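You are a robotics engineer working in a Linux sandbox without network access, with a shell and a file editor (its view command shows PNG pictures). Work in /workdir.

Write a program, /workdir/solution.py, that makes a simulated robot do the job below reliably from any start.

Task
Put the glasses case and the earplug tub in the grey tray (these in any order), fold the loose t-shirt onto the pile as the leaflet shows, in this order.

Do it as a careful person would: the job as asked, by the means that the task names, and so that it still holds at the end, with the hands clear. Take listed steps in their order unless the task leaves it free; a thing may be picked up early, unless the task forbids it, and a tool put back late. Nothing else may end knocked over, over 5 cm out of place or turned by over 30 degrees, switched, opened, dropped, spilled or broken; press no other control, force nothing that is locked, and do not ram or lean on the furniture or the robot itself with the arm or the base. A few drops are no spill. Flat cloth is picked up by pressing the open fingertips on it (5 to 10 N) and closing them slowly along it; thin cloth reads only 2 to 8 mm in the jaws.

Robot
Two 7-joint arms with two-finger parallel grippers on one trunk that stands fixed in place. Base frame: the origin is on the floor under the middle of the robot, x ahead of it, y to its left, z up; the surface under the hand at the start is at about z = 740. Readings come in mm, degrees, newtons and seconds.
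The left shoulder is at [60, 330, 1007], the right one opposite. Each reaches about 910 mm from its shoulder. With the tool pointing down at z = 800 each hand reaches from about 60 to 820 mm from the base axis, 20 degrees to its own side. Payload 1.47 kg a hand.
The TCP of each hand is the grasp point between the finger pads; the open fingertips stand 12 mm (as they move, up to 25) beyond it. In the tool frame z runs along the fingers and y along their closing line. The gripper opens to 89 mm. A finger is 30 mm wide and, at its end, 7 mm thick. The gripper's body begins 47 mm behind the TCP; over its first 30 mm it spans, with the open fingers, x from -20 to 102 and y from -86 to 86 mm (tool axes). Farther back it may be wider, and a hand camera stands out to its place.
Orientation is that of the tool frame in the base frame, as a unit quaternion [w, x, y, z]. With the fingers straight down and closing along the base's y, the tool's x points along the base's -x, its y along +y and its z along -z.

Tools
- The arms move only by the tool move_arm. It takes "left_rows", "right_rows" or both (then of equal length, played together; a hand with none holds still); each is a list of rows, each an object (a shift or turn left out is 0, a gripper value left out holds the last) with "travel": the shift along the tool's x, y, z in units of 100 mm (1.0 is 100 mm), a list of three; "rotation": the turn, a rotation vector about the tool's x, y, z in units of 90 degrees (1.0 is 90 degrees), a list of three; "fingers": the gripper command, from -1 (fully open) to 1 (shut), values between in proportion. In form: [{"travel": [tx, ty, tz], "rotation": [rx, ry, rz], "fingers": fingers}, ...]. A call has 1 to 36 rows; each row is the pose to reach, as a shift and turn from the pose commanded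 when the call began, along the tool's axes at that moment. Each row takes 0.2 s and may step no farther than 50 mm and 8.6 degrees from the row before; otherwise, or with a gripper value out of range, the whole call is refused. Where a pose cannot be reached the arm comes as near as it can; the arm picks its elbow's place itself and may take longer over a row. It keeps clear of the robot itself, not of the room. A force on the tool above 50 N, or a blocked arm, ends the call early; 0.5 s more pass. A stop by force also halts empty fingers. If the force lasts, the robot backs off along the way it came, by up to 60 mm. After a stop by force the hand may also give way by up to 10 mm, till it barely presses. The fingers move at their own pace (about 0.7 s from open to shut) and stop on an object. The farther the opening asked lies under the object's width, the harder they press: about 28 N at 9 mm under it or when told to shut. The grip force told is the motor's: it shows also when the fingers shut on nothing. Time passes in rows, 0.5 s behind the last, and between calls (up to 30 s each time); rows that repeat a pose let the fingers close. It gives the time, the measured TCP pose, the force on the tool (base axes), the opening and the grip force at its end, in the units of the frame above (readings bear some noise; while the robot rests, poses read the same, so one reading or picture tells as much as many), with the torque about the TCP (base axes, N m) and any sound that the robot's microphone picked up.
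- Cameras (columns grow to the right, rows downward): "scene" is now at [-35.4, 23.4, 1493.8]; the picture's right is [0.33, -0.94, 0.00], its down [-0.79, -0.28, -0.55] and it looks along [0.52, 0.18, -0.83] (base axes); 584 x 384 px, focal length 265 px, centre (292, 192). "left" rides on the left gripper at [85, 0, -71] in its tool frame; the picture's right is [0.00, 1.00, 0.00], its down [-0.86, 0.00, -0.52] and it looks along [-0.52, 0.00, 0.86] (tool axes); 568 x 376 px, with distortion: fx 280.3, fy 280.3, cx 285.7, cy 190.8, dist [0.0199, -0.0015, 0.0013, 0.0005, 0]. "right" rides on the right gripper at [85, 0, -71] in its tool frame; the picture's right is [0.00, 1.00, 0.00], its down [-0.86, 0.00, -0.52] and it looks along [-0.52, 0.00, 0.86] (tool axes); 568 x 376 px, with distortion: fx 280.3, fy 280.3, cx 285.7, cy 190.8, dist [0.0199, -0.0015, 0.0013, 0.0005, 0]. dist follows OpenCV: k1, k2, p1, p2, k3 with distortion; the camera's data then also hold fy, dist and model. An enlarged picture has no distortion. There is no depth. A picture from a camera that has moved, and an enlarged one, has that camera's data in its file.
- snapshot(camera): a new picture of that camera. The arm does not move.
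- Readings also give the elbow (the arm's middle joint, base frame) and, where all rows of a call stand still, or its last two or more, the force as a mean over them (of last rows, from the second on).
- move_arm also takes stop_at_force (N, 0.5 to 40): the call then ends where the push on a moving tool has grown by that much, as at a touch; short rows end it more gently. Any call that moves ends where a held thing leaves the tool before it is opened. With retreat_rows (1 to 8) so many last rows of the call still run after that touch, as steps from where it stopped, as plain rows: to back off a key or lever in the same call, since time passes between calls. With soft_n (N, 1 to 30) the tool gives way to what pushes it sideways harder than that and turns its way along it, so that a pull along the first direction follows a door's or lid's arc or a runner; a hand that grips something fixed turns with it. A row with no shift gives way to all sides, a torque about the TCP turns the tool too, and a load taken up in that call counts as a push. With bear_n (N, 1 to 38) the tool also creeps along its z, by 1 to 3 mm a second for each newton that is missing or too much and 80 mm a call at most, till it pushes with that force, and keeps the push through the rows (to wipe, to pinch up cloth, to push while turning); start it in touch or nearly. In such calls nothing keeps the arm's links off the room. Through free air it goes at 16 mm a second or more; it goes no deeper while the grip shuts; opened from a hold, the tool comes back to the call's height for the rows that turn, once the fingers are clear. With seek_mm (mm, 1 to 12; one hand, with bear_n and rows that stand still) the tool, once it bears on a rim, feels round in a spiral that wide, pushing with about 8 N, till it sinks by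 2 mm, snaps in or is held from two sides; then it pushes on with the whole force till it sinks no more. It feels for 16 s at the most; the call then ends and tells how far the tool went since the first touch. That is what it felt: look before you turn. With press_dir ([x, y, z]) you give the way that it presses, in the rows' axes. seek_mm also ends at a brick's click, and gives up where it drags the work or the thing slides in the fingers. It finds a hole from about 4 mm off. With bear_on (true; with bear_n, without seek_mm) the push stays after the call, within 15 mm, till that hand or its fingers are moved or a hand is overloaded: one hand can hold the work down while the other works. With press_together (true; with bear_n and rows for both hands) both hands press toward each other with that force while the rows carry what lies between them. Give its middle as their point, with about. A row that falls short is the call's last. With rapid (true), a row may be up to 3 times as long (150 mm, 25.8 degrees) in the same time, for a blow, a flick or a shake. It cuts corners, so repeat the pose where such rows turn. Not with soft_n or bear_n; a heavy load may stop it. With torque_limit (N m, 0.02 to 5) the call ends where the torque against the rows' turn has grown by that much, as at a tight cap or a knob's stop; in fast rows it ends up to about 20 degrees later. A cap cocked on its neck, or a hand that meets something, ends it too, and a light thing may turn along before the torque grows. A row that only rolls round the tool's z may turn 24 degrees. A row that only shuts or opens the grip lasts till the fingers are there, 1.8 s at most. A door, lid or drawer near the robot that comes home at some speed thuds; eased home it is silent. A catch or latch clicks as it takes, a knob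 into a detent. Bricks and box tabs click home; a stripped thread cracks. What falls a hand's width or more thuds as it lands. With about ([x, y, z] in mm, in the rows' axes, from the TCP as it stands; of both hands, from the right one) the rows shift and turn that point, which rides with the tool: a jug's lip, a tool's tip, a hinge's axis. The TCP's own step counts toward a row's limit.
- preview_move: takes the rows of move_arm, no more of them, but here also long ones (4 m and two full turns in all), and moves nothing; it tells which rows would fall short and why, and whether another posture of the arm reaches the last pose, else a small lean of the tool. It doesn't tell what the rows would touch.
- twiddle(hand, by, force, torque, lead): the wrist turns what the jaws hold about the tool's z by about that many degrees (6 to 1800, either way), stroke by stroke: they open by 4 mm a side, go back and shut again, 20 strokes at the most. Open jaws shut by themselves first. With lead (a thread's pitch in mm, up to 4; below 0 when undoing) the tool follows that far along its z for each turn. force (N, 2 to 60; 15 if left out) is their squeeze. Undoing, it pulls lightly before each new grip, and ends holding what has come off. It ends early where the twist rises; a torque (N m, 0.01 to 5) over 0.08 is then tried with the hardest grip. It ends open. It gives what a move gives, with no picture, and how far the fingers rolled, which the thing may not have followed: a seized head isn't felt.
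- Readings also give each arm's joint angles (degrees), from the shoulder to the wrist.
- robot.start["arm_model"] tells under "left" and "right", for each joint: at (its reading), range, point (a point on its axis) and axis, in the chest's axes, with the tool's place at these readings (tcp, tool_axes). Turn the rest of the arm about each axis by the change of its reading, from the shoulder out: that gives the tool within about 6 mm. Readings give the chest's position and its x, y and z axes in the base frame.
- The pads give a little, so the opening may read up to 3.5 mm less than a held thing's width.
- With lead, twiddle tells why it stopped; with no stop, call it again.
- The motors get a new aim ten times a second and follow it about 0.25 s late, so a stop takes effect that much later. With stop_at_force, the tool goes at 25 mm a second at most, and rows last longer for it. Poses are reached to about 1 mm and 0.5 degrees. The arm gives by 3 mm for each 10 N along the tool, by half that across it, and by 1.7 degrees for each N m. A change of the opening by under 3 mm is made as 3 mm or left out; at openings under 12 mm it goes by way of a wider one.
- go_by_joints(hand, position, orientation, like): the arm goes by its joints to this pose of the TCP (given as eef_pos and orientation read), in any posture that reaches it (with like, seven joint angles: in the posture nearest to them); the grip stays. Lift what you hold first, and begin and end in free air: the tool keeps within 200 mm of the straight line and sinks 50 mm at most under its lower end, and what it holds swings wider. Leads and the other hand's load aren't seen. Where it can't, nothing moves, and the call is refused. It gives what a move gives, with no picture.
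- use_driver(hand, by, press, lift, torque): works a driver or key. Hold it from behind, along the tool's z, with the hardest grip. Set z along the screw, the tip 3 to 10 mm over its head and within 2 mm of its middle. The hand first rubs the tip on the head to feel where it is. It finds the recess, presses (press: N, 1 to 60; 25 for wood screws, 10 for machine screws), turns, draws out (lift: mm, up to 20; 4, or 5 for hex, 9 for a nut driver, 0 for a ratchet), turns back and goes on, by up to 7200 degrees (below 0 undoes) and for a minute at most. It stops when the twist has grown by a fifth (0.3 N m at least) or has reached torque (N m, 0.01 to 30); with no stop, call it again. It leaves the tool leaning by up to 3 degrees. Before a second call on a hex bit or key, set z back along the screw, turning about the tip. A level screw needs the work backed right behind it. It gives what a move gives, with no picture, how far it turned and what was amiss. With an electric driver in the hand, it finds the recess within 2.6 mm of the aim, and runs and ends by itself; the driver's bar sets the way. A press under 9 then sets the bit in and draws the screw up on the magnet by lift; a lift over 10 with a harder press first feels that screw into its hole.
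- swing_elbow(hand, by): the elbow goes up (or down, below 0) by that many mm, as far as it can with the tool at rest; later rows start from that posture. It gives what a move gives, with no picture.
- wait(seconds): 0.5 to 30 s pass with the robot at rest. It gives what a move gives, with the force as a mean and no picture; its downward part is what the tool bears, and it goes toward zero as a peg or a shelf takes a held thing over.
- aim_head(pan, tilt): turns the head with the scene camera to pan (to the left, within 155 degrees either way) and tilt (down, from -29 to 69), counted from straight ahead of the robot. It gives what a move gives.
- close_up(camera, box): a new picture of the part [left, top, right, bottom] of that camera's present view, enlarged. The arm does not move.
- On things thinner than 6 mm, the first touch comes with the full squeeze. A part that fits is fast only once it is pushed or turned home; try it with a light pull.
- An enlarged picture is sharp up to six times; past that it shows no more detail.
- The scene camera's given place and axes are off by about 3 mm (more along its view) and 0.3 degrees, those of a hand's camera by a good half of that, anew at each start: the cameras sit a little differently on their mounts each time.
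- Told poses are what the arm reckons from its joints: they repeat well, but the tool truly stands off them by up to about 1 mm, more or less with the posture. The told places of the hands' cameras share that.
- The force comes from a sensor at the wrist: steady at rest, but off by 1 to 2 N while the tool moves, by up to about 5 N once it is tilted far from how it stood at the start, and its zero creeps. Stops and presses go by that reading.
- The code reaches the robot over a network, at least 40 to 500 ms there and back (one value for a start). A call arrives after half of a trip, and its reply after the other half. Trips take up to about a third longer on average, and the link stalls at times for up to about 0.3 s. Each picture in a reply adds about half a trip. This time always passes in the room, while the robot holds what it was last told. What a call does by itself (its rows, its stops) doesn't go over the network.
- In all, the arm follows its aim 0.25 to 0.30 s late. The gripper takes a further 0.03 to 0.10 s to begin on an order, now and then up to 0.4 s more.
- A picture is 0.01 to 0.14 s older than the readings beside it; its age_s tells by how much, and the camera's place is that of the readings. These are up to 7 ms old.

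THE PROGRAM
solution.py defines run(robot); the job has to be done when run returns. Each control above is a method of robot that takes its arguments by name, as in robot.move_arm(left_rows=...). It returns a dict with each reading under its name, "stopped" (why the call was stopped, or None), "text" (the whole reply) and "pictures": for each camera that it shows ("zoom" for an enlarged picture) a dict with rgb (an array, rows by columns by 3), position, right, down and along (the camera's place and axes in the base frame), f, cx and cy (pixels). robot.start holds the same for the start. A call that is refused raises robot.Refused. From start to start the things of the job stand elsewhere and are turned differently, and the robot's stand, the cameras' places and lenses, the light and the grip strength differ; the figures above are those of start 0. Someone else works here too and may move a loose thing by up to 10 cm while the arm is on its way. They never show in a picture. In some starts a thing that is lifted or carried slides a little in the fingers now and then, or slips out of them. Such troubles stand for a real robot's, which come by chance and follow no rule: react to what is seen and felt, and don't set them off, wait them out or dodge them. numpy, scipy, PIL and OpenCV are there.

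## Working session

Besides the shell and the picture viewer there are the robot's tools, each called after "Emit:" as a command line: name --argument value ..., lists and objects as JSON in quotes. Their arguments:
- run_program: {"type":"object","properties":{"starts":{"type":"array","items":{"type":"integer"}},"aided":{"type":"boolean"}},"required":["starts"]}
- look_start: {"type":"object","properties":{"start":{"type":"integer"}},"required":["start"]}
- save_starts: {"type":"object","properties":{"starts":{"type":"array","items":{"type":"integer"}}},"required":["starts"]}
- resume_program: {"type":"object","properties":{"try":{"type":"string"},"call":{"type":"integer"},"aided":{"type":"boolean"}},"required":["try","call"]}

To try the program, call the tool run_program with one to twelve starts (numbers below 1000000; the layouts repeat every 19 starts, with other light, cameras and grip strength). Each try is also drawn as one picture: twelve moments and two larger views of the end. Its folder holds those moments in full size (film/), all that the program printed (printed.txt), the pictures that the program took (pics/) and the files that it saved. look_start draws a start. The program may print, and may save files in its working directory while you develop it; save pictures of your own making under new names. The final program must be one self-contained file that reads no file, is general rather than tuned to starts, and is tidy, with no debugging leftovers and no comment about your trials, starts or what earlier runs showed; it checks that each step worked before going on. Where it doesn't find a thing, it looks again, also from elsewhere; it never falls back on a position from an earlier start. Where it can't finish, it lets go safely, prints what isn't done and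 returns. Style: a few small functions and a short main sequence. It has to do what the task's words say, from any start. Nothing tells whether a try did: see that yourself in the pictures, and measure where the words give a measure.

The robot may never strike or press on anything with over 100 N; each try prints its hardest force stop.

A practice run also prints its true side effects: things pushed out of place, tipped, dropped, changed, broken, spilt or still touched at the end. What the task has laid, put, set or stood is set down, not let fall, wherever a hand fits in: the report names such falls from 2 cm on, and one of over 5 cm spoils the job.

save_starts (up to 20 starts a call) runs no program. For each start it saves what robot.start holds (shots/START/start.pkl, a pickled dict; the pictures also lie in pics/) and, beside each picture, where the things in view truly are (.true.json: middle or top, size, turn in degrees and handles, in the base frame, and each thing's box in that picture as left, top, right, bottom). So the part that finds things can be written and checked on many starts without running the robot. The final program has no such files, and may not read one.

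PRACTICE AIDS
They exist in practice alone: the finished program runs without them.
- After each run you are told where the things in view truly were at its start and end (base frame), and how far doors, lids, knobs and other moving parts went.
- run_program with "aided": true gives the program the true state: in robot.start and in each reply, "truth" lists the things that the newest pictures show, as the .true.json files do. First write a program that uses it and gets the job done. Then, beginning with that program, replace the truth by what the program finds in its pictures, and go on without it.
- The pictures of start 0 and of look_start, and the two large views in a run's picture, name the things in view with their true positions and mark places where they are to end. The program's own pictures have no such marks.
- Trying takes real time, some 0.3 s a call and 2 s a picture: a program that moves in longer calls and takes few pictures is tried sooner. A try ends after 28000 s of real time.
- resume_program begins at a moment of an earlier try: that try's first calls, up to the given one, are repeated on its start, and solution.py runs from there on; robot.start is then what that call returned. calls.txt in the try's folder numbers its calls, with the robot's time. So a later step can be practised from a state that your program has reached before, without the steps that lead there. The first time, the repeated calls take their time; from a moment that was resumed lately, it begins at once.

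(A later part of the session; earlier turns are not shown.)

View /tmp/a1.png

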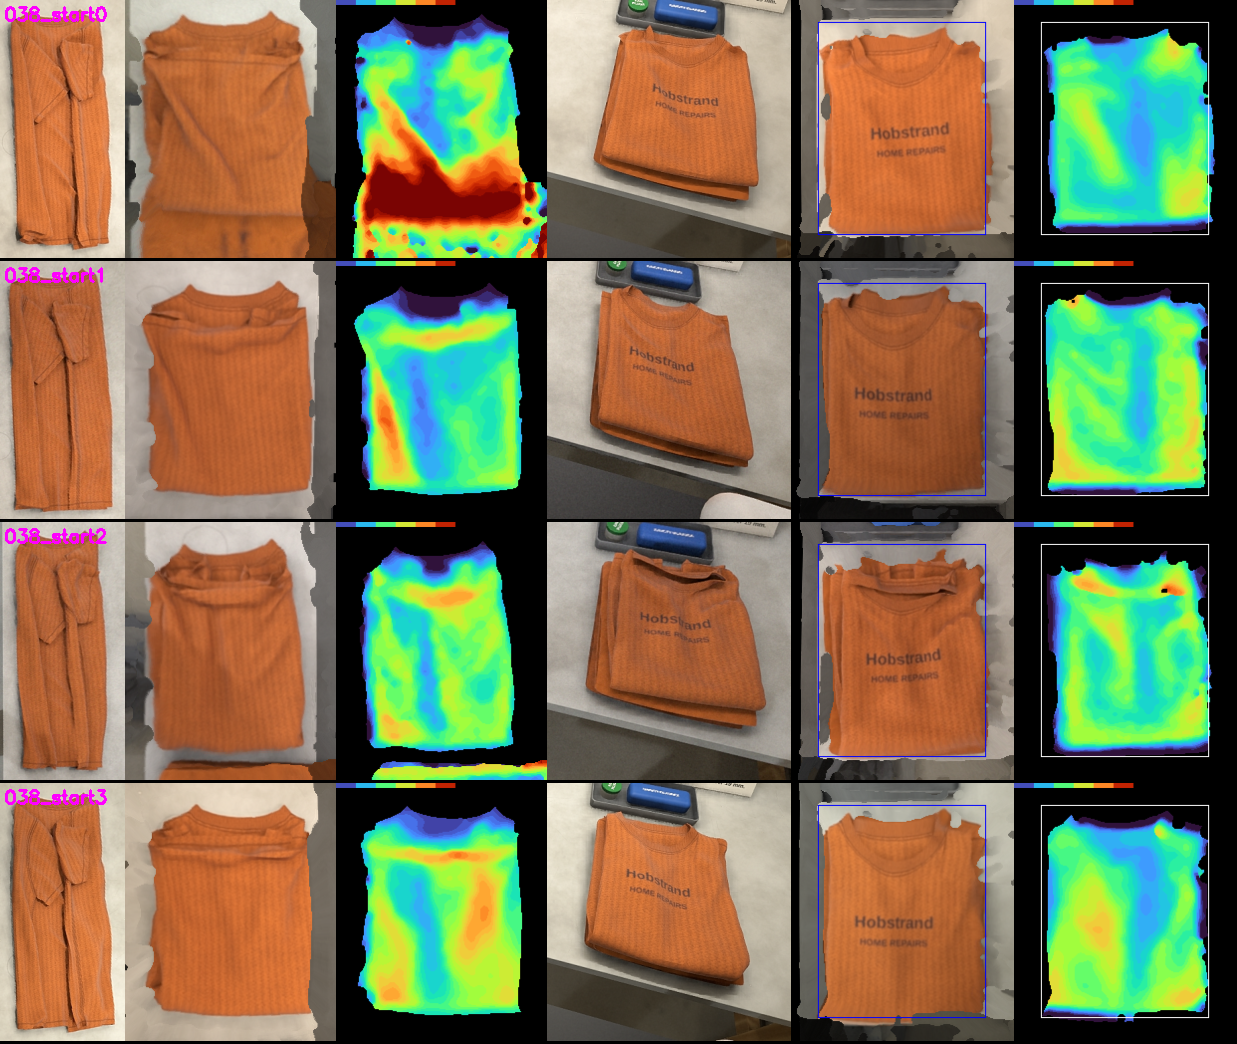

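View /tmp/a2.png

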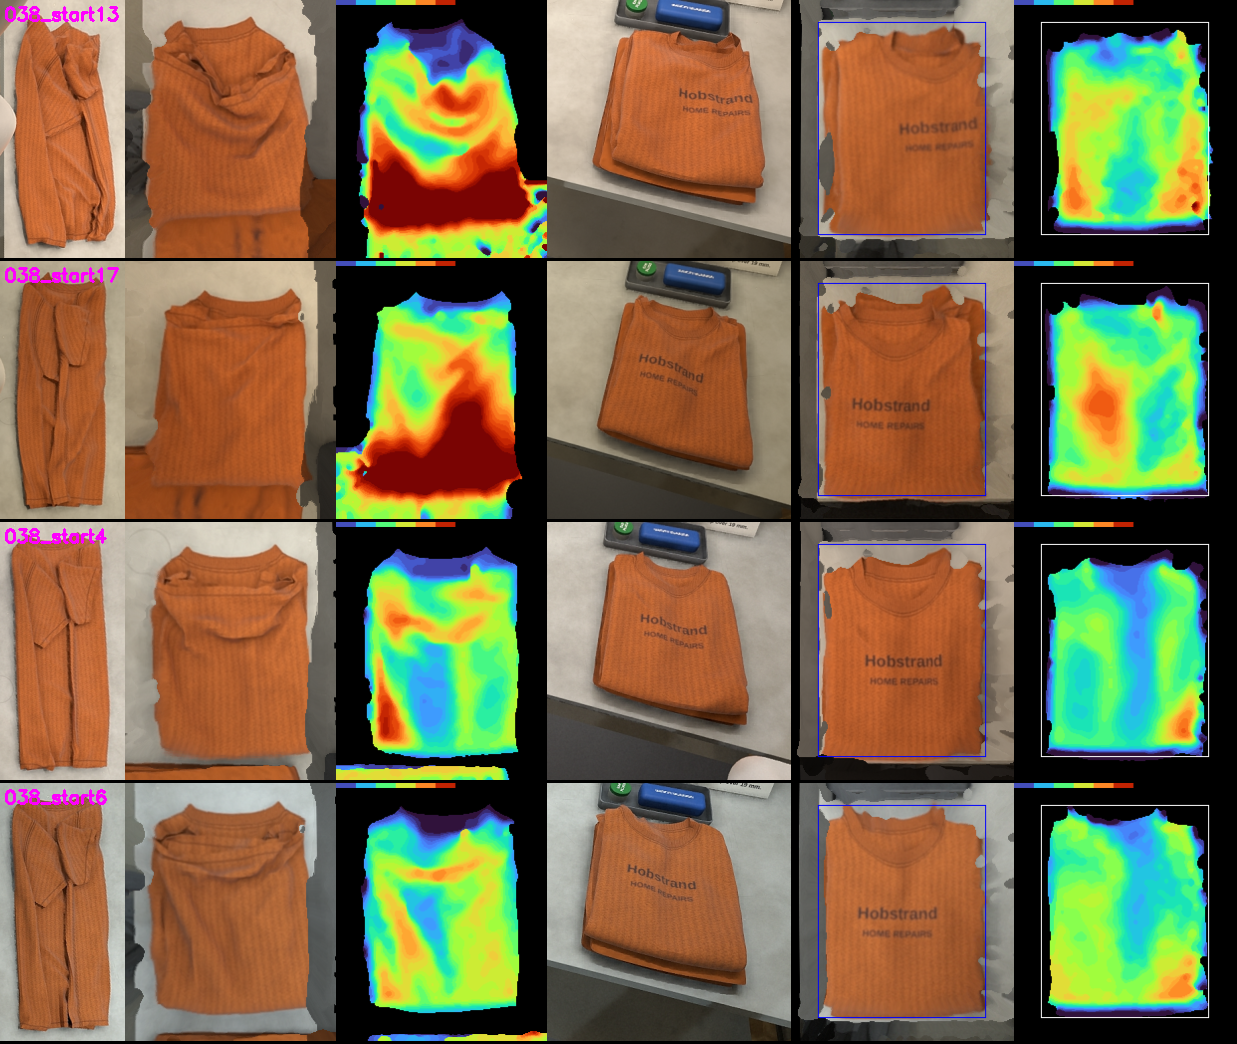

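```bash
cd /workdir; cat dev/src/z_dev.py; for s in 5 8 10 14; do echo == $s; python3 dev/lg.py 038_start$s 2>/dev/null | tail -30; done | cut -c1-200 | head -150; ls runs/038_start5 runs/038_start5/pics | head -50
```

```text
# ================================================================ development harness
import pickle as _pk, time as _tm, traceback as _tb, functools as _ft
np.set_printoptions(precision=0, suppress=True, linewidth=200)
_T0 = _tm.time(); _N = [0]; _S = {}
def _log(*a):
    with open("log.txt", "a") as f: print(*a, file=f)
def _truth(a):
    t = a.get("truth") or []
    t = t.get("things", []) if isinstance(t, dict) else t
    for x in t:
        if "own_corners" in x: _log("      truth", {k: v for k, v in x.items() if k in ("own_corners", "neck", "top_z", "middle", "size")})
class _Proxy:
    def __init__(s, robot): s.r = robot; s.start = robot.start; s.Refused = robot.Refused
    def __getattr__(s, name):
        f = getattr(s.r, name)
        def call(**kw):
            a = f(**kw); _N[0] += 1
            line = f"   {_N[0]} {name} "
            if "left_eef_pos" in a and name not in ("snapshot", "close_up", "aim_head"):
                n = len(kw.get("left_rows") or kw.get("right_rows") or [])
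                line += f"n{n} t={a['t']} rt={_tm.time()-_T0:.0f} "
                for h in HANDS:
                    if h + "_rows" in kw or kw.get("hand") == h:
                        line += f"|{h[0]} {np.array(a[h+'_eef_pos'])} F{np.array(a[h+'_force'])} w{a[h+'_gripper_width']} J{np.array(a[h+'_joint angles'])} "
                odd = [l for l in a["text"].split("\n") if not l.startswith(("t:", "left_", "right_", "chest", "head", "left joints allow", "right joints allow", "truth"))]
                line += f" {a['stopped'] or ''} " + (("NOTE " + " ".join(odd)[:220]) if odd else "")
            else: line += str(kw.get("camera", ""))
            _log(line)
            if name == "close_up": _truth(a)
            return a
        return call
def _short(v):
    if isinstance(v, Frame): return f"F({np.round(v.origin)},{v.angle:.1f})"
    if isinstance(v, Thing): return v.name
    if isinstance(v, np.ndarray): return str(np.round(v)) if v.size < 8 else ""
    if isinstance(v, (tuple, list)): return "(" + ",".join(filter(None, map(_short, v))) + ")"
    if isinstance(v, dict): return "" if "rgb" in v else "{" + ",".join(f"{k}:{_short(x)}" for k, x in v.items()) + "}"
    if isinstance(v, (float, int, np.floating)): return f"{v:.2f}"
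    return "None" if v is None else ""
def _wrap(name, step):
    f = globals()[name]
    @_ft.wraps(f)
    def g(*a, **k):
        if step:
            _log(f"> {name} @{_N[0]} " + " ".join(filter(None, map(_short, a))))
            _S[f"{name}@{_N[0]}"] = dict(aims={h: v.tolist() for h, v in a[0].aims.items()}, openings={h: float(v) for h, v in a[0].openings.items()},
                                         frames=[(x.origin.tolist(), float(x.angle)) for x in a if isinstance(x, Frame)])
            _pk.dump(_S, open("steps.pkl", "wb"))
        r = f(*a, **k)
        if r is not None or not step: _log(f"  = {name} {_short(r)}")
        return r
    globals()[name] = g
for _n in STEPS.split():
    if _n in globals(): _wrap(_n, True)
for _n in VALUES.split():
    if _n in globals(): _wrap(_n, False)
_run = run
def run(robot):
    p = _Proxy(robot)
    n = RESUME["start"] if RESUME else min(IDS, key=lambda k: np.linalg.norm(np.subtract(IDS[k], robot.start["right_eef_pos"])))
    V.update(VARIANTS.get(n, {})); _log("start", n, V)
    try:
        if RESUME:
            _N[0] = RESUME["call"]; arms = Arms(p); arms.reading = p.wait(seconds=0.5)
            arms.aims = {h: np.array(v) for h, v in RESUME["aims"].items()}; arms.openings = dict(RESUME["openings"])
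            pile = Frame(np.array(RESUME["pile"][0]), RESUME["pile"][1])
            exec(RESUME["code"], globals(), dict(arms=arms, pile=pile))
        else: _run(p)
    except Exception as e:
        _log(_tb.format_exc()); print("EXC", repr(e)[:200])
    try:
        a = p.snapshot(camera="scene"); _truth(a)
    except Exception: pass
    print("rt", round(_tm.time() - _T0), "calls", _N[0])
== 5
== 8
== 10
== 14
runs/038_start5:
calls.txt
film
film.png
log.txt
pics
printed.txt
solution.py
steps.pkl

runs/038_start5/pics:
000_left.json
000_left.png
000_right.json
000_right.png
000_scene.json
000_scene.png
009_scene.json
009_scene.png
013_right.json
013_right.png
019_scene.json
019_scene.png
020_zoom.json
020_zoom.png
024_right.json
024_right.png
025_right.json
025_right.png
031_scene.json
031_scene.png
036_right.json
036_right.png
039_right.json
039_right.png
054_scene.json
054_scene.png
055_zoom.json
055_zoom.png
059_right.json
059_right.png
060_right.json
060_right.png
066_scene.json
066_scene.png
067_zoom.json
067_zoom.png
071_right.json
071_right.png
072_right.json
```

```bash
cd /workdir; cat dev/src/b_vision.py dev/src/d_tray.py; cat dev/zooms.py dev/lg.py dev/widths.py
```

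```text
# ---------------------------------------------------------------- seeing

CELL = 2.0
GRID = np.stack(np.meshgrid(np.arange(60, 1160, CELL), np.arange(-700, 1200, CELL), indexing="ij"), -1)


def project(picture, points):
    """Pixel positions of points in the base frame."""
    rays = points - picture["position"]
    depth = np.maximum(rays @ picture["along"], 1.0)
    x = np.clip(rays @ picture["right"] / depth, -2, 2)
    y = np.clip(rays @ picture["down"] / depth, -2, 2)
    k1, k2, p1, p2, k3 = picture.get("dist", np.zeros(5))
    r2 = x * x + y * y
    radial = 1 + r2 * (k1 + r2 * (k2 + r2 * k3))
    x, y = x * radial + 2 * p1 * x * y + p2 * (r2 + 2 * x * x), y * radial + p1 * (r2 + 2 * y * y) + 2 * p2 * x * y
    return np.stack([picture["cx"] + picture["f"] * x, picture["cy"] + picture.get("fy", picture["f"]) * y], -1)


def from_above(picture, z):
    """The picture's colours on the table grid, as if all lay at height z; black where it doesn't see."""
    pixels = project(picture, np.dstack([GRID, np.full(GRID.shape[:2], z)])).astype(np.float32) - 0.5
    smooth = cv2.GaussianBlur(picture["rgb"].astype(np.float32), (0, 0), 0.7)
    return np.moveaxis(cv2.remap(smooth, pixels, None, cv2.INTER_LINEAR), -1, 0)


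def sample(values, points):
    """The values of a map on the table grid at these points."""
    return map_coordinates(values, ((points - GRID[0, 0]) / CELL).T, order=1, mode="nearest", output=float)


def is_orange(r, g, b):
    return (r > 40) & (g < 0.72 * r) & (b < 0.56 * r)


def is_blue(r, g, b):
    return (b > 35) & (r < 0.62 * b) & (g < 0.9 * b)


def is_green(r, g, b):
    return (g > 35) & (r < 0.78 * g) & (b < 0.82 * g)


def is_dark_grey(r, g, b):
    bright, dim = np.maximum.reduce([r, g, b]), np.minimum.reduce([r, g, b])
    grey = (bright > 0) & (dim > 0.65 * bright)
    return grey & (g < 0.74 * np.median(g[grey])) if grey.any() else grey


def within(frame, along, across):
    """Mask of a rectangle in a frame, given by its two ranges."""
    a, b = np.moveaxis(frame.local(GRID), -1, 0)
    return (a > along[0]) & (a < along[1]) & (b > across[0]) & (b < across[1])


def near(point, radius):
    return np.linalg.norm(GRID - point, axis=-1) < radius


def morph(mask, operation, size):
    kernel = cv2.getStructuringElement(cv2.MORPH_ELLIPSE, (int(size / CELL) | 1,) * 2)
    return cv2.morphologyEx(mask.astype(np.uint8), operation, kernel) > 0


def largest(mask):
    """The largest patch of a mask, with its holes filled."""
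    count, labels, stats, _ = cv2.connectedComponentsWithStats(mask.astype(np.uint8))
    if count < 2:
        return mask
    return binary_fill_holes(labels == 1 + np.argmax(stats[1:, cv2.CC_STAT_AREA]))


def area(mask):
    return mask.sum() * CELL ** 2


def footprint(picture, colour, low, high):
    """Where an upright thing of that colour stands that reaches from height low to height high."""
    return colour(*from_above(picture, low)) & colour(*from_above(picture, high))


def bounding_box(mask):
    """Frame in the middle of a mask's smallest rectangle, along its long side; and its length and width."""
    middle, (length, width), angle = cv2.minAreaRect(GRID[mask].astype(np.float32))
    if length < width:
        length, width, angle = width, length, angle + 90
    return Frame(np.array(middle), angle), length + CELL, width + CELL


def corner(mask, direction):
    """The mask's outermost corner in a direction, as a frame that points into the mask."""
    points = GRID[mask]
    if len(points) < 100:
        raise Setback("no cloth where a corner should be")
    height = points @ unit(direction)
    tip = points[height > height.max() - 1.5].mean(0)
    return Frame(tip, bearing(points[np.linalg.norm(points - tip, axis=1) < 50].mean(0) - tip))


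def trace(*corners, spacing=12):
    """Evenly spaced points along a chain of corners."""
    return np.vstack([np.linspace(p, q, int(np.linalg.norm(np.subtract(q, p)) / spacing) + 1, endpoint=False)
                      for p, q in zip(corners, corners[1:])])


def fit_outline(mask, outline, guesses):
    """The frame in which an outline lies best on the mask's edge, and the share of it within 12 mm of that."""
    inside = mask.astype(np.uint8)
    depth = cv2.distanceTransform(inside, cv2.DIST_L2, 5) - cv2.distanceTransform(1 - inside, cv2.DIST_L2, 5)
    depth = CELL * (depth - 0.5 * np.sign(depth))

    def gaps(p):
        return sample(depth, Frame(p[:2], p[2]).at(outline))

    def refine(guess):
        p = np.array([*guess.origin, guess.angle])
        for scale in (30, 5):
            result = least_squares(gaps, p, loss="cauchy", f_scale=scale, x_scale=[1, 1, 0.2], max_nfev=40)
            p = result.x
        return result

    best = min(map(refine, guesses), key=lambda result: result.cost)
    return Frame(best.x[:2], best.x[2]), np.mean(np.abs(best.fun) < 12)


def find_pile(picture):
    """Frame in the middle of the pile, pointing to its collar."""
    solid = morph(footprint(picture, is_orange, TABLE_Z + 10, PILE_Z - 3), cv2.MORPH_OPEN, 6)
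    solid = binary_fill_holes(morph(solid, cv2.MORPH_CLOSE, 14)).astype(np.float32)
    cover = [cv2.blur(solid, (int((PILE_WIDTH + rim) / CELL), int((PILE_LENGTH + rim) / CELL))) for rim in (-20, 40)]
    middle = GRID[np.unravel_index(np.argmax(cover[0] - 0.7 * cover[1]), solid.shape)]
    x, y = PILE_LENGTH / 2 - 5, PILE_WIDTH / 2 - 4
    outline = trace((x - 45, y), (-x, y), (-x, -y), (x - 45, -y))
    pile, match = fit_outline(solid > 0, outline, [Frame(middle, angle) for angle in (-12, 0, 12)])
    return pile if match > 0.6 else None


def find_tray(picture, pile):
    """Frame in the middle of the tray, along it and pointing left."""
    def outlined(r, g, b):
        dark = is_dark_grey(r, g, b) | is_green(r, g, b) | is_blue(r, g, b)
        return binary_fill_holes(morph(dark & (GRID[..., 0] > pile.origin[0] - PILE_LENGTH / 2), cv2.MORPH_CLOSE, 8))

    solid = morph(footprint(picture, outlined, TABLE_Z + 2, TRAY_RIM_Z), cv2.MORPH_OPEN, 50)
    count, labels = cv2.connectedComponents(solid.astype(np.uint8))
    for label in range(1, count):
        tray, length, width = bounding_box(labels == label)
        if abs(length - TRAY_LENGTH) < 25 and abs(width - TRAY_WIDTH) < 22:
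            return Frame(tray.origin, nearest_turn(tray.angle, 90, 180))
    return None


def fit_tray(picture, tray):
    """The frame near a first estimate in which the picture steps from dark to light all round the tray's rim."""
    light = np.log(from_above(picture, TRAY_RIM_Z).sum(0) + 10)
    half = np.array([TRAY_LENGTH, TRAY_WIDTH]) / 2 - 2
    rim = trace((1, 1), (-1, 1), (-1, -1), (1, -1), (1, 1), spacing=0.12)

    def contrast(frame):
        return np.clip(sample(light, frame.at(rim * (half + 3))) - sample(light, frame.at(rim * (half - 3))), 0, 0.4).sum()

    for step in (4, 1):
        shifts = step * np.arange(-5, 6)
        tray = max((Frame(tray.origin + (x, y), tray.angle + turn) for x in shifts for y in shifts
                    for turn in step * np.arange(-1, 1.1, 0.5)), key=contrast)
    return tray


Thing = namedtuple("Thing", "name colour low high length width place")
TUB = Thing("earplug tub", is_green, 26, 34, 50, 50, 84)
CASE = Thing("glasses case", is_blue, 10, 33, 148, 53, -36)


def find_thing(picture, thing, pile):
    """Frame in the middle of a thing, and the height it stands at; its colour shows from low to high above that."""
    for floor in (PILE_Z, TRAY_FLOOR_Z):
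        solid = footprint(picture, thing.colour, floor + thing.low, floor + thing.high)
        solid = largest(morph(solid, cv2.MORPH_CLOSE, 14))
        if area(solid) > 0.35 * thing.length * thing.width:
            place = bounding_box(solid)[0]
            if floor != PILE_Z or np.all(np.abs(pile.local(place.origin)) < [PILE_LENGTH / 2, PILE_WIDTH / 2]):
                return place, floor
    return None, None


def cloth_mask(picture, pile, around=None):
    """The loose shirt on the table, or its part within a hand's breadth of a point."""
    free = (GRID[..., 0] > pile.origin[0] - 215) & ~within(pile, (-215, 235), (-200, PILE_WIDTH / 2 + 8))
    mask = morph(is_orange(*from_above(picture, TABLE_Z + 4)) & free, cv2.MORPH_CLOSE, 8)
    return largest(morph(mask if around is None else mask & near(around, 110), cv2.MORPH_OPEN, 6))


def find_shirt(mask):
    """Frame at the collar, pointing to the hem, of a shirt whose collar and far side lie flat; else None."""
    top = trace(NECK * (1, -1), (22, -30), (22, 30), NECK, SHOULDER, (3 * SHOULDER + SLEEVE) / 4)
    guesses = [Frame(corner(mask, angle + 35).origin - Frame(0, angle).at(HEM), angle) for angle in range(-150, -80, 15)]
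    shirt, match = fit_outline(mask, np.vstack([top, trace((7 * ARMPIT + HEM) / 8, HEM)]), guesses)
    collar_miss = np.linalg.norm(fit_outline(mask, top, [shirt])[0].origin - shirt.origin)
    hem_miss = np.linalg.norm(corner(mask, shirt.angle + 35).origin - shirt.at(HEM))
    return shirt if match > 0.65 and collar_miss < 30 and hem_miss < 70 else None


def print_contrast(picture, shirt, z):
    """How much darker than the cloth the darkest spots are where the front of the shirt bears its print."""
    red = from_above(picture, z)[0]
    shade = (red / np.maximum(cv2.morphologyEx(red, cv2.MORPH_CLOSE, np.ones((13, 13))), 1))
    return 1 - np.percentile(shade[within(shirt, (135, 225), (-70, 70))], 6)


def end_point(mask, strip, side):
    """The point on the end of a strip that lies a finger's breadth in from its left (1) or right (-1) side."""
    if area(mask) < 3000:
        raise Setback("no cloth where the end of the shirt should be")
    along, across = strip.local(GRID[mask]).T * [[1], [side]]
    lane = across[along > along.max() - 80].max() - V["hi"]
    return strip.at((along[np.abs(across - lane) < 12].max(), side * lane))


# ---------------------------------------------------------------- the things for the tray

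HEAD_VIEWS = [(15, 52), (0, 48), (-15, 58), (30, 55)]
CARRY_Z = PILE_Z + 14  # the underside of a carried thing, low so that a slip does no harm
GRIP_Z = 6  # the fingertips above that underside


def search(arms, find, what):
    """Looks from one view after another until find makes something of the scene picture."""
    arms.go_home()
    arms.move(PARKED)
    for pan, tilt in HEAD_VIEWS:
        arms.robot.aim_head(pan=pan, tilt=tilt)
        found = find(arms.look("scene"))
        if found is not None:
            arms.move(HOME)
            return found
    raise Setback(f"the {what} is nowhere to be seen")


def locate_pile(arms):
    """The pile, found in the scene picture and measured with the right hand's camera."""
    pile = search(arms, find_pile, "pile")
    arms.move({RIGHT: aim(pile.at((10, 150)), 1080, 90)})
    return find_pile(arms.look(RIGHT)) or pile


def locate_tray(arms, pile):
    """The tray, found in the scene picture and measured with the right hand's camera."""
    tray = search(arms, lambda scene: find_tray(arms.zoom(scene, pile, (-200, 450), (-300, 300)), pile), "tray")
    arms.move({RIGHT: aim(tray.at((55, 10)), 970, tray.angle)})
    return fit_tray(arms.look(RIGHT), tray)


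def grip_heading(thing, place, other):
    """Across the case; for the round tub, so that no finger comes down between it and the other thing."""
    if thing is CASE:
        return nearest_turn(place.angle, 45, 180)
    if other is None or np.linalg.norm(other.origin - place.origin) > 140:
        return 90
    closest = other.at((np.clip(other.local(place.origin)[0], -50, 50), 0))
    return nearest_turn(bearing(closest - place.origin), 45, 180)


def pick_up(arms, thing, pile, place):
    """Homes in on a thing with the hand's camera, grips it and lifts it."""
    heading = nearest_turn(place.angle, 45, 180) if thing is CASE else 90
    arms.move({RIGHT: aim(place.origin, PILE_Z + 130, heading)})
    arms.fingers([RIGHT], 80)
    for _ in range(6):
        picture = arms.look(RIGHT)
        place, floor = find_thing(picture, thing, pile)
        if place is None:
            raise Setback(f"the {thing.name} is not under the hand")
        heading = grip_heading(thing, place, find_thing(picture, CASE, pile)[0])
        above = aim(place.origin, floor + 65, heading)
        if np.abs(above - arms.aims[RIGHT])[:3].max() < 5:
            break
        arms.move({RIGHT: np.r_[above[:2], arms.aims[RIGHT][2], above[3:]]}, {RIGHT: above})
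    if arms.feel_down(RIGHT, floor + GRIP_Z, 6) and arms.tip(RIGHT)[2] > floor + GRIP_Z + 8:
        raise Setback(f"a finger came down on something beside the {thing.name}")
    arms.fingers([RIGHT], thing.width - 10)
    if abs(arms.width(RIGHT) - thing.width) > 6:
        raise Setback(f"the {thing.name} is not in the fingers")
    arms.rise([RIGHT], CARRY_Z + GRIP_Z)


def set_down(arms, thing, tray):
    """Carries the held thing to its place in the tray, lowers it till it stands and lets go."""
    arms.move({RIGHT: aim(tray.at((thing.place, 0)), CARRY_Z + GRIP_Z, tray.angle)}, step=30)
    if arms.width(RIGHT) < thing.width - 6:
        raise Setback(f"the {thing.name} slipped out of the fingers")
    arms.feel_down(RIGHT, TRAY_FLOOR_Z - 4, 4)
    arms.fingers([RIGHT], thing.width + 13)
    arms.rise([RIGHT], PILE_Z + 120)


def stow(arms, thing, pile):
    """Puts a thing in its place in the tray, until the hand's camera sees it standing there."""
    for attempt in range(6):
        try:
            tray = locate_tray(arms, pile)
            place, _ = find_thing(arms.look(RIGHT), thing, pile)
            if place is not None and np.all(np.abs(tray.local(place.origin) - (thing.place, 0)) < (16, 28)):
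                return True
            pick_up(arms, thing, pile, search(arms, lambda scene: find_thing(scene, thing, pile)[0], thing.name))
            set_down(arms, thing, tray)
        except Setback as setback:
            print(f"Trying the {thing.name} again: {setback}.")
            arms.fingers([RIGHT], thing.width + 13)
    return False
"""zooms.py RUN starts [mm/px] [slice] -> /tmp/a.png : every bench zoom of a try, from above"""
import sys,glob,re,pickle; sys.path.insert(0,'/workdir/dev')
from vis import *
run=sys.argv[1]; S=float(sys.argv[3]) if len(sys.argv)>3 else 3.5
ims=[];labels=[]
for s in sys.argv[2].split(','):
    d=f'/workdir/runs/{run}_start{s}'
    px,py=next(v['frames'][0][0] for v in pickle.load(open(d+'/steps.pkl','rb')).values() if v['frames'])
    Z=[p for p in sorted(glob.glob(d+'/pics/*zoom.png'),key=lambda p:int(p.split('/')[-1].split('_')[0]))]
    Z=[p for p in Z if np.all(np.abs(project(load(p),[px,py+800,740])-[292,192])<[292,192])]
    if len(sys.argv)>4: Z=eval('Z['+sys.argv[4]+']')
    for p in Z: ims.append(top(load(p),z=744,x=(px-240,px+400),y=(py+100,py+1000),s=S,grid=False)); labels.append(s+':'+p.split('/')[-1][:3])
sheet(ims,max(1,1800//ims[0].shape[1]),'/tmp/a.png',labels)
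"""lg.py RUN START from_step [n] : compact log"""
import sys,re
L=open(f'/workdir/runs/{sys.argv[1]}_start{sys.argv[2]}/log.txt').read().split('\n')
i=[k for k,l in enumerate(L) if l.startswith('> '+sys.argv[3])][0]; n=int(sys.argv[4]) if len(sys.argv)>4 else 30
J='J' in sys.argv[5:]
for l in L[i:i+n]:
    if re.search(r'snapshot|aim_head|close_up|fit_outline',l): continue
    if not J: l=re.sub(r' J\[[^\]]*\]','',l)
    l=re.sub(r'\.(?=[ \]])','',l); l=re.sub(r'\.0(?=[,\]])','',l); l=re.sub(r' +',' ',l).replace('[ ','[').replace('move_arm ',''); l=re.sub(r' rt=\d+','',l)
    print(l[:330])
"""widths.py RUN step : jaw widths while shut, per start"""
import sys,glob,re
for d in sorted(glob.glob(f'/workdir/runs/{sys.argv[1]}_start*'),key=lambda d:int(d.split('start')[-1])):
    L=open(d+'/log.txt').read(); out=[]
    for st in sys.argv[2].split(','):
        for m in re.finditer(rf'^> {st} .*?(?=^> (?!measure_strip)|\Z)',L,re.M|re.S):
            o=st[:6]
            for h in 'lr':
                w=[float(x) for x in re.findall(rf'\|{h} \[[^\]]*\] F\[[^\]]*\] w([\d.]+)',m.group(0))]; w=[x for x in w if x<25]
                if w: o+=f" {h}:{w[0]}>{w[min(1,len(w)-1)]}>{w[-1]}"
            out.append(o)
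    print(d.split('start')[-1],' | '.join(out))
```

```bash
cd /workdir; for s in 5 8 10; do echo == $s; grep -n "^>" runs/038_start$s/log.txt | tail -4; done; python3 dev/lg.py 038 5 spread_face_down 50 | cut -c1-200; python3 dev/zooms.py 038 5,8,10,13,14 3.5
```

```text
== 5
103:> set_down @72 glasses case F([ 717. -182.],89.5)
122:> fold_shirt @86 F([ 449. -208.],0.4)
123:> spread_face_down @86 F([ 449. -208.],0.4)
124:> trail @86 F([ 449. -208.],0.4) 145.00
== 8
122:> fold_shirt @86 F([ 403. -258.],0.0)
123:> spread_face_down @86 F([ 403. -258.],0.0)
124:> trail @86 F([ 403. -258.],0.0) 145.00
141:> stretch_out @101 F([ 403. -258.],0.0)
== 10
124:> trail @86 F([ 502. -265.],-0.1) 145.00
141:> stretch_out @101 F([ 502. -265.],-0.1)
165:> turn_over @121 F([ 502. -265.],-0.1) F([705. 579.],-141.3)
188:> fold_far_side @140 F([ 502. -265.],-0.1) F([471. 731.],-85.9)
> spread_face_down @86 F([449 -208],0.4)
> trail @86 F([449 -208],0.4) 145.00
 87 n1 t=167.4 |l [450 399 1054] F[-0 0 -0] w88.8 |r [707 -121 995] F[-0 0 0] w66.4 
 88 n11 t=170.6 |l [451 400 1053] F[-0 0 -0] w88.8 |r [450 -249 1055] F[-0 -0 0] w66.4 
 89 n8 t=173.2 |l [278 699 1080] F[0 0 -0] w88.8 |r [290 -451 1124] F[-0 -0 0] w66.4 
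 truth {'top_z': 815, 'own_corners': [[438, 270, 761], [481, 226, 759], [437, 262, 741], [426, 444, 741]], 'neck': [625, 354, 741]}
 93 n8 t=178.4 |l [451 400 1055] F[0 0 0] w88.8 |r [450 -250 1052] F[0 -0 0] w66.4 
 94 n6 t=180.6 |l [405 443 894] F[-1 -0 -0] w88.8 
 96 n4 t=182.8 |l [418 424 774] F[0 -0 -0] w42.4 
 97 n7 t=185.1 |l [419 425 766] F[-2 -0 8] w42.4 
 98 n3 t=192.1 |l [420 424 767] F[-2 -2 11] w5.6 
 99 n6 t=194.2 |l [414 424 1008] F[-0 -0 -1] w5.2 
 100 n35 t=198.1 |l [478 150 1459] F[-1 0 -0] w0.0 stopped in row 16 (left hand): the held thing left the tool; the commanded pose is now the measured one NOTE stopped in row 16 (left hand): the held 
 101 n1 t=199.5 |l [478 150 1458] F[-1 -0 -0] w40.0 |r [450 -250 1052] F[-0 -0 0] w40.4 
 102 n1 t=200.6 |l [475 158 1440] F[-1 -0 -0] w40.0 |r [450 -250 1054] F[-0 -0 -0] w40.4 
 103 n16 t=205.4 |l [279 699 1079] F[0 -0 -0] w40.0 |r [291 -450 1123] F[-0 0 -0] w40.4 
 = fold_shirt 0.00
 104 n1 t=207.2 |l [279 700 1080] F[-0 0 -0] w40.0 |r [290 -450 1124] F[0 0 -0] w40.4 
 105 n8 t=210.5 |l [450 402 1053] F[-0 1 0] w40.0 |r [450 -250 1055] F[-0 0 -0] w40.4 
 106 n8 t=213.8 |l [281 698 1080] F[-0 -0 0] w40.0 |r [291 -451 1124] F[-0 0 -0] w40.4 
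 truth {'top_z': 846, 'own_corners': [[436, 219, 742], [488, 244, 744], [464, 245, 741], [334, 46, 741]], 'neck': [430, 194, 742]}
 110 n8 t=219.5 |l [450 402 1055] F[-0 0 -0] w40.0 |r [450 -250 1055] F[-0 0 0] w40.4 
 stereo pile 110 448.5831627742988 -208.0352286780297
 111 n11 t=222.5 |r [489 -295 1153] F[-0 0 -0] w40.4 
 113 n2 t=224.3 |r [489 -235 1154] F[-0 0 0] w40.4 
 115 n2 t=226.1 |r [408 -235 1152] F[0 0 -1] w40.4 
 117 n2 t=227.8 |r [410 -295 1153] F[-0 0 -0] w40.0 
 119 n11 t=231.4 |l [450 400 1054] F[-0 0 -0] w40.0 |r [450 -250 1054] F[-0 -0 0] w40.4 
 truth {'top_z': 846, 'own_corners': [[436, 219, 742], [488, 244, 744], [464, 245, 741], [334, 46, 741]], 'neck': [430, 194, 742]}
```

View /tmp/a.png

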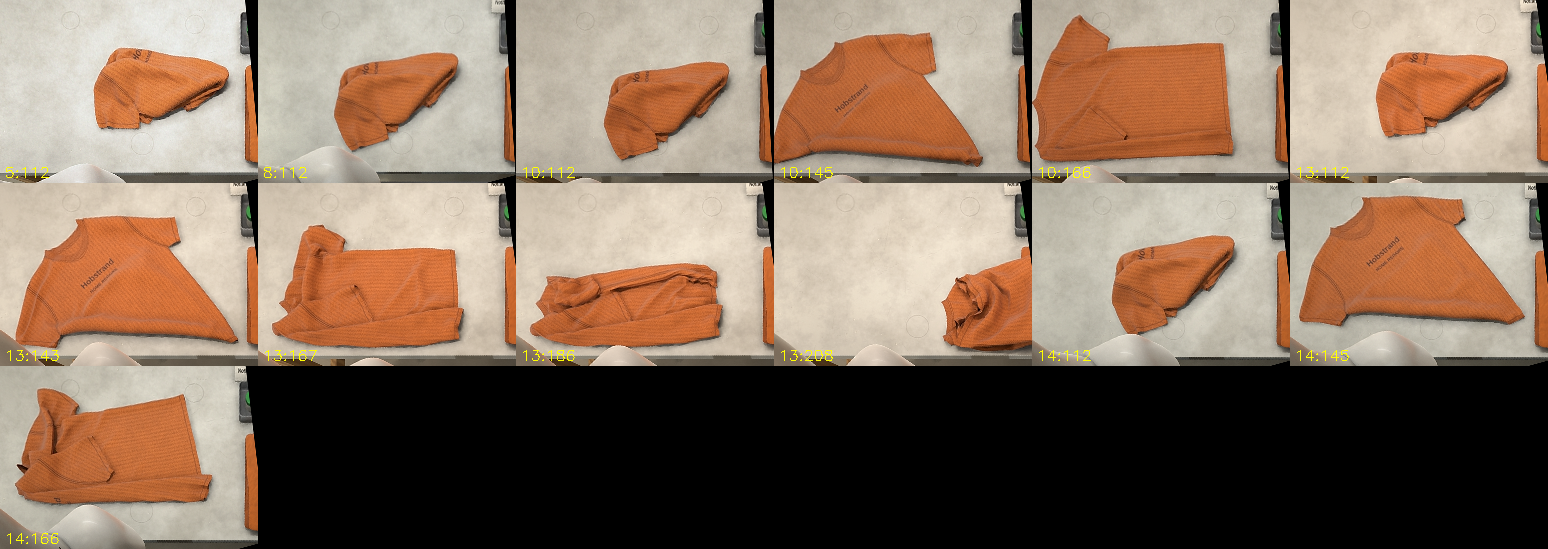

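```bash
cd /workdir; for s in 13 14 0; do python3 dev/lg.py 038 $s turn_over 16 J | cut -c1-260; done; python3 dev/lg.py 038 10 fold_far_side 14| cut -c1-260;  python3 dev/lg.py 038 8 stretch_out 16| cut -c1-260
```

```text
> turn_over @119 F([501 -109],0.1) F([720 670],-138.8)
 120 n9 t=255.7 |l [751 508 889] F[0 -0 0] w39.6 J[-20 46 11 66 -17 58 36] |r [366 93 893] F[-0 1 -0] w39.6 J[38 15 18 112 -5 54 16] 
 123 n5 t=258.5 |l [665 520 772] F[0 0 0] w35.6 J[-29 46 15 84 -14 52 32] |r [353 78 773] F[-0 0 0] w35.6 J[42 24 13 121 -9 36 19] 
 124 n7 t=260.7 |l [667 520 767] F[-2 -1 8] w36.0 J[-28 47 15 84 -14 51 32] |r [353 80 765] F[-2 1 8] w36.0 J[42 25 13 121 -9 34 19] 
 125 n3 t=263.3 |l [667 520 767] F[-1 -0 8] w3.6 J[-28 47 15 84 -14 50 32] |r [354 82 766] F[-2 1 9] w4.0 J[42 25 13 121 -9 34 20] 
 126 n7 t=265.6 |l [653 653 967] F[-0 -1 -0] w3.6 J[-34 43 9 57 -6 78 39] |r [456 123 986] F[0 2 -1] w4.0 J[34 28 21 77 -11 77 -35] 
 127 n35 t=273.4 |l [385 723 839] F[0 -5 0] w3.2 J[-66 12 11 130 40 29 1] |r [382 119 907] F[0 6 -1] w4.0 J[35 19 22 105 -10 56 -29] 
 128 n5 t=275.4 |l [336 722 773] F[1 -7 1] w3.2 J[-72 18 13 134 50 24 -16] |r [429 111 783] F[-2 8 0] w4.0 J[28 46 22 84 -2 66 -43] 
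 129 n1 t=278.2 |l [336 722 773] F[0 -0 1] w40.3 J[-71 18 12 134 49 23 -14] |r [430 111 782] F[-0 0 0] w40.0 J[28 46 22 84 -2 67 -43] 
 130 n3 t=279.8 |l [306 732 811] F[0 0 0] w40.3 J[-73 11 9 135 45 30 -13] |r [459 105 815] F[-0 0 0] w39.6 J[28 47 22 76 -2 74 -44] 
 131 n3 t=282.2 |l [307 729 911] F[0 -0 0] w40.3 J[-72 -1 6 132 34 44 -1] |r [460 110 911] F[-0 0 0] w40.0 J[28 42 23 68 -1 86 -42] 
 132 n1 t=283.2 |l [307 729 912] F[0 -0 0] w40.3 J[-72 -2 6 133 34 43 0] |r [460 110 913] F[-0 0 0] w40.0 J[28 42 23 68 -1 86 -42] 
 133 n12 t=287.2 |l [450 400 1054] F[0 -0 0] w40.3 J[-49 -20 33 119 11 78 -10] |r [451 -250 1056] F[-0 0 -0] w40.0 J[6 -15 5 118 1 78 0] 
 134 go_by_joints n0 t=288.3 |r [451 -249 1054] F[0 0 -1] w40.0 J[11 -15 1 119 0 77 2] 
> turn_over @121 F([400 -162],0.1) F([695 632],-138.8)
 122 n9 t=234.1 |l [743 488 894] F[0 -0 0] w39.7 J[-10 50 -4 57 1 70 28] |r [340 55 894] F[0 -0 -0] w40.3 J[30 7 25 122 -3 52 15] 
 125 n5 t=236.3 |l [640 505 773] F[0 -0 0] w35.5 J[-14 40 -4 94 3 47 22] |r [343 34 773] F[-0 0 -0] w36.5 J[31 19 21 130 -12 32 20] 
 126 n7 t=238.4 |l [640 506 767] F[-2 -1 8] w36.0 J[-14 40 -4 94 3 46 22] |r [342 36 767] F[-2 -0 8] w37.1 J[31 20 21 130 -13 31 20] 
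 127 n3 t=245.1 |l [642 506 768] F[-1 -0 8] w4.5 J[-14 40 -4 94 3 46 22] |r [343 36 768] F[-1 2 8] w4.0 J[31 20 20 131 -13 31 21] 
 128 n7 t=248.0 |l [640 615 970] F[-0 -1 -1] w4.0 J[-20 38 -10 63 6 80 36] |r [441 85 988] F[0 1 -1] w3.2 J[24 20 29 90 -10 74 -36] 
 129 n35 t=255.8 |l [399 685 892] F[0 -2 -0] w3.5 J[-35 2 -17 133 37 35 9] |r [407 77 964] F[-0 3 -1] w3.2 J[26 11 27 106 -10 61 -33] 
 130 n7 t=257.9 |l [320 685 774] F[1 -3 0] w3.5 J[-42 13 -16 140 64 27 -25] |r [416 73 784] F[-1 3 -0] w3.2 J[22 40 26 96 -3 62 -44] 
 131 n1 t=259.2 |l [320 686 775] F[0 0 0] w39.7 J[-42 13 -16 140 64 27 -25] |r [417 71 782] F[-0 0 0] w40.0 J[22 40 26 96 -3 62 -44] 
 132 n3 t=260.5 |l [292 689 810] F[0 0 0] w39.7 J[-42 5 -20 143 53 30 -19] |r [444 71 818] F[-0 0 -0] w40.0 J[21 40 26 88 -3 69 -45] 
 133 n3 t=261.8 |l [292 690 911] F[0 -0 0] w39.7 J[-44 -10 -21 142 30 41 4] |r [443 71 912] F[-0 0 -0] w40.0 J[21 34 27 82 -1 81 -44] 
 134 n1 t=262.7 |l [293 691 912] F[0 0 0] w39.7 J[-44 -10 -21 141 30 41 4] |r [445 71 913] F[-1 -0 -0] w40.0 J[21 34 27 82 -1 81 -44] 
 135 n12 t=265.8 |l [450 399 1054] F[-0 -0 -1] w39.7 J[-23 -16 11 119 3 77 -3] |r [448 -249 1055] F[-0 0 -0] w40.0 J[1 -17 9 119 3 77 -0] 
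 136 n8 t=268.1 |l [280 701 1079] F[0 -0 -0] w39.7 J[-41 -10 -16 108 -2 81 -17] |r [291 -451 1124] F[-0 0 -0] w40.0 J[-14 -41 -8 125 -5 96 -11] 
> turn_over @124 F([449 -112],0.0) F([692 624],-141.3)
 125 n9 t=247.9 |l [740 478 894] F[0 -0 -0] w39.0 J[-10 50 -3 56 2 72 25] |r [312 62 894] F[0 0 -0] w39.7 J[31 5 27 124 -2 51 20] 
 128 n4 t=250.9 |l [727 479 773] F[-0 0 0] w35.2 J[-11 56 -3 64 3 59 24] |r [326 77 773] F[0 0 0] w35.5 J[35 23 22 125 -16 35 29] 
 129 n7 t=253.1 |l [729 480 767] F[-1 -1 8] w35.5 J[-11 57 -3 64 3 58 24] |r [325 79 768] F[-2 0 8] w35.8 J[35 24 22 125 -16 34 30] 
 130 n3 t=259.8 |l [730 479 767] F[-1 -1 8] w4.8 J[-11 57 -3 64 3 59 25] |r [326 80 768] F[-0 2 8] w6.4 J[35 24 22 125 -16 34 30] 
 131 n7 t=262.0 |l [638 650 966] F[1 -1 -0] w4.8 J[-23 42 -10 58 7 81 33] |r [440 119 987] F[0 1 -1] w6.1 J[26 26 32 82 -14 76 -32] 
 132 n1 t=262.9 |l [640 651 974] F[0 -0 -1] w4.8 J[-23 43 -10 55 7 83 33] |r [440 121 995] F[0 0 -1] w6.1 J[26 26 32 81 -14 76 -32] 
 133 n35 t=270.7 |l [385 722 865] F[-0 -1 -1] w3.2 J[-41 9 -15 129 43 35 -0] |r [387 113 934] F[0 2 -0] w4.5 J[26 18 32 104 -14 60 -26] 
 134 n6 t=272.9 |l [320 720 776] F[0 -3 0] w3.2 J[-48 17 -13 134 59 29 -23] |r [416 106 782] F[0 3 0] w4.5 J[22 46 31 88 -8 65 -39] 
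 135 n1 t=275.0 |l [320 721 774] F[-0 0 -1] w40.3 J[-48 17 -13 134 60 29 -23] |r [417 105 782] F[1 1 0] w40.3 J[22 46 31 88 -8 65 -39] 
 136 n3 t=276.4 |l [292 724 810] F[-0 0 -0] w40.3 J[-48 10 -17 137 51 33 -19] |r [444 106 816] F[1 1 0] w40.3 J[22 47 30 80 -7 72 -40] 
 137 n3 t=277.7 |l [292 726 912] F[-1 0 -1] w40.3 J[-48 -3 -20 134 33 44 -1] |r [444 107 913] F[1 0 -0] w40.3 J[22 41 32 73 -5 84 -39] 
 138 n1 t=278.7 |l [292 726 912] F[-1 0 -1] w40.3 J[-48 -4 -20 134 32 44 -0] |r [444 106 914] F[1 1 0] w40.3 J[22 41 32 73 -5 84 -39] 
 139 n12 t=281.8 |l [450 399 1055] F[0 0 -0] w40.3 J[-25 -17 13 119 4 77 -4] |r [450 -250 1055] F[-0 0 -0] w40.3 J[-3 -16 13 119 4 77 -2] 
> fold_far_side @140 F([502 -265],-0.1) F([471 731],-85.9)
 141 n10 t=275.1 |l [731 586 884] F[-0 -0 0] w40.5 |r [707 12 875] F[-0 0 -0] w40.0 
 144 n4 t=278.1 |l [752 607 772] F[-0 0 0] w36.4 |r [727 78 774] F[0 0 4] w36.0 
 145 n7 t=280.2 |l [755 609 770] F[-1 -2 8] w36.4 |r [728 78 774] F[-2 -1 8] w36.4 
 146 n3 t=287.2 |l [755 611 770] F[-2 -0 8] w4.8 |r [729 80 774] F[-0 0 6] w2.0 
 near_side [-140 -156] {'left': array([136., 275]), 'right': array([662., 213])}
 147 n20 t=290.2 |l [616 620 873] F[-0 -0 -0] w4.4 |r [633 70 850] F[0 0 0] w0.0 stopped in row 11 (right hand): the held thing left the tool; the commanded pose is now the measured one NOTE stopped in row 11 (right hand): the held thing left the tool; the com
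 148 n1 t=291.6 |r [633 70 850] F[0 0 -0] w40.0 
 149 n2 t=292.8 |r [656 72 913] F[-0 -0 0] w40.0 
 150 n16 t=297.6 |r [292 -450 1123] F[-0 0 0] w40.0 
 151 n6 t=299.5 |l [646 622 1063] F[0 -0 -2] w4.4 
 152 n28 t=305.8 |l [537 310 805] F[0 -0 -0] w4.1 
> stretch_out @101 F([403 -258],0.0)
 103 n11 t=177.6 |r [494 94 895] F[0 -0 0] w66.5 
 105 n4 t=179.1 |r [489 110 774] F[0 0 0] w42.6 
 106 n7 t=181.1 |r [490 110 766] F[-1 -2 8] w42.9 
 107 n3 t=188.2 |r [492 112 767] F[0 0 8] w5.7 
 108 n3 t=189.5 |r [487 108 878] F[0 0 -0] w4.9 
 109 n33 t=192.8 |l [660 737 1217] F[0 -0 -1] w4.6 |r [656 48 1186] F[1 -0 -0] w0.0 stopped in row 12 (right hand): the held thing left the tool; the commanded pose is now the measured one NOTE stopped in row 12 (right hand): the held thing left the tool; the 
 110 n1 t=194.0 |r [656 48 1186] F[1 -0 -0] w39.9 
 111 n1 t=194.8 |r [646 52 1166] F[1 -0 -0] w39.9 
 112 n16 t=199.3 |r [292 -450 1125] F[0 0 -0] w39.9 
 113 n1 t=200.8 |l [650 732 1208] F[0 0 -1] w4.6 
 114 n29 t=207.2 |l [520 324 806] F[0 0 1] w4.2 
 115 n1 t=208.2 |l [520 324 806] F[0 0 0] w39.9 
 116 n3 t=209.4 |l [520 343 839] F[0 0 -0] w39.9 
```

```bash
cd /workdir; python3 dev/zooms.py 038 0,1,2,3,4,6,13,14,17 2.6 '2:3'; python3 dev/widths.py 038 turn_over,fold_far_side,fold_hem
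```

```text
0 turn_o l:4.8>4.8>3.2 r:6.4>6.1>4.5 | fold_f l:4.8>3.2>3.2 r:2.9>2.6>2.6 | fold_h l:5.8>2.9>2.9 r:6.4>3.5>3.5
1 turn_o l:4.6>4.2>3.4 r:6.5>4.9>3.4 | fold_f l:4.2>3.4>3.4 r:2.7>1.1>1.1 | fold_h l:6.5>3.0>3.0 r:6.8>3.4>3.4
2 turn_o l:3.9>3.9>3.6 r:7.2>5.1>3.6 | fold_f l:3.6>3.6>3.6 r:3.6>3.6>3.6 | fold_h l:6.9>3.3>3.3 r:8.4>6.9>7.2
3 turn_o l:4.4>4.1>3.6 r:3.6>3.2>2.7 | fold_f l:3.2>3.2>3.2 r:3.6>2.0>2.0 | fold_h l:5.6>2.7>2.7 r:6.8>6.0>6.0
4 turn_o l:4.4>4.1>3.1 r:4.8>4.1>3.7 | fold_f l:4.1>4.1>4.1 r:4.1>4.4>4.4 | fold_h l:5.4>4.8>5.1 r:6.5>5.4>5.4
5 
6 turn_o l:4.4>4.0>4.0 r:4.8>4.4>4.0 | fold_f l:4.4>3.6>3.6 r:3.2>2.8>2.8 | fold_h l:6.8>2.4>2.4 r:7.2>4.4>4.4
8 
10 turn_o l:3.6>3.6>3.2 r:6.0>2.7>2.7 | fold_f l:4.8>4.4>4.1 r:2.0>0.0>0.0
13 turn_o l:3.6>3.6>3.2 r:4.0>4.0>4.0 | fold_f l:4.3>4.3>4.3 r:2.9>2.9>2.9 | fold_h l:4.7>3.6>3.6 r:4.3>4.0>4.0
14 turn_o l:4.5>4.0>3.5 r:4.0>3.2>3.2
17 turn_o l:5.2>4.8>4.4 r:4.0>4.0>3.6 | fold_f l:4.8>4.4>4.4 r:3.6>2.4>2.4 | fold_h l:3.6>3.2>3.2 r:6.8>5.6>5.6
```

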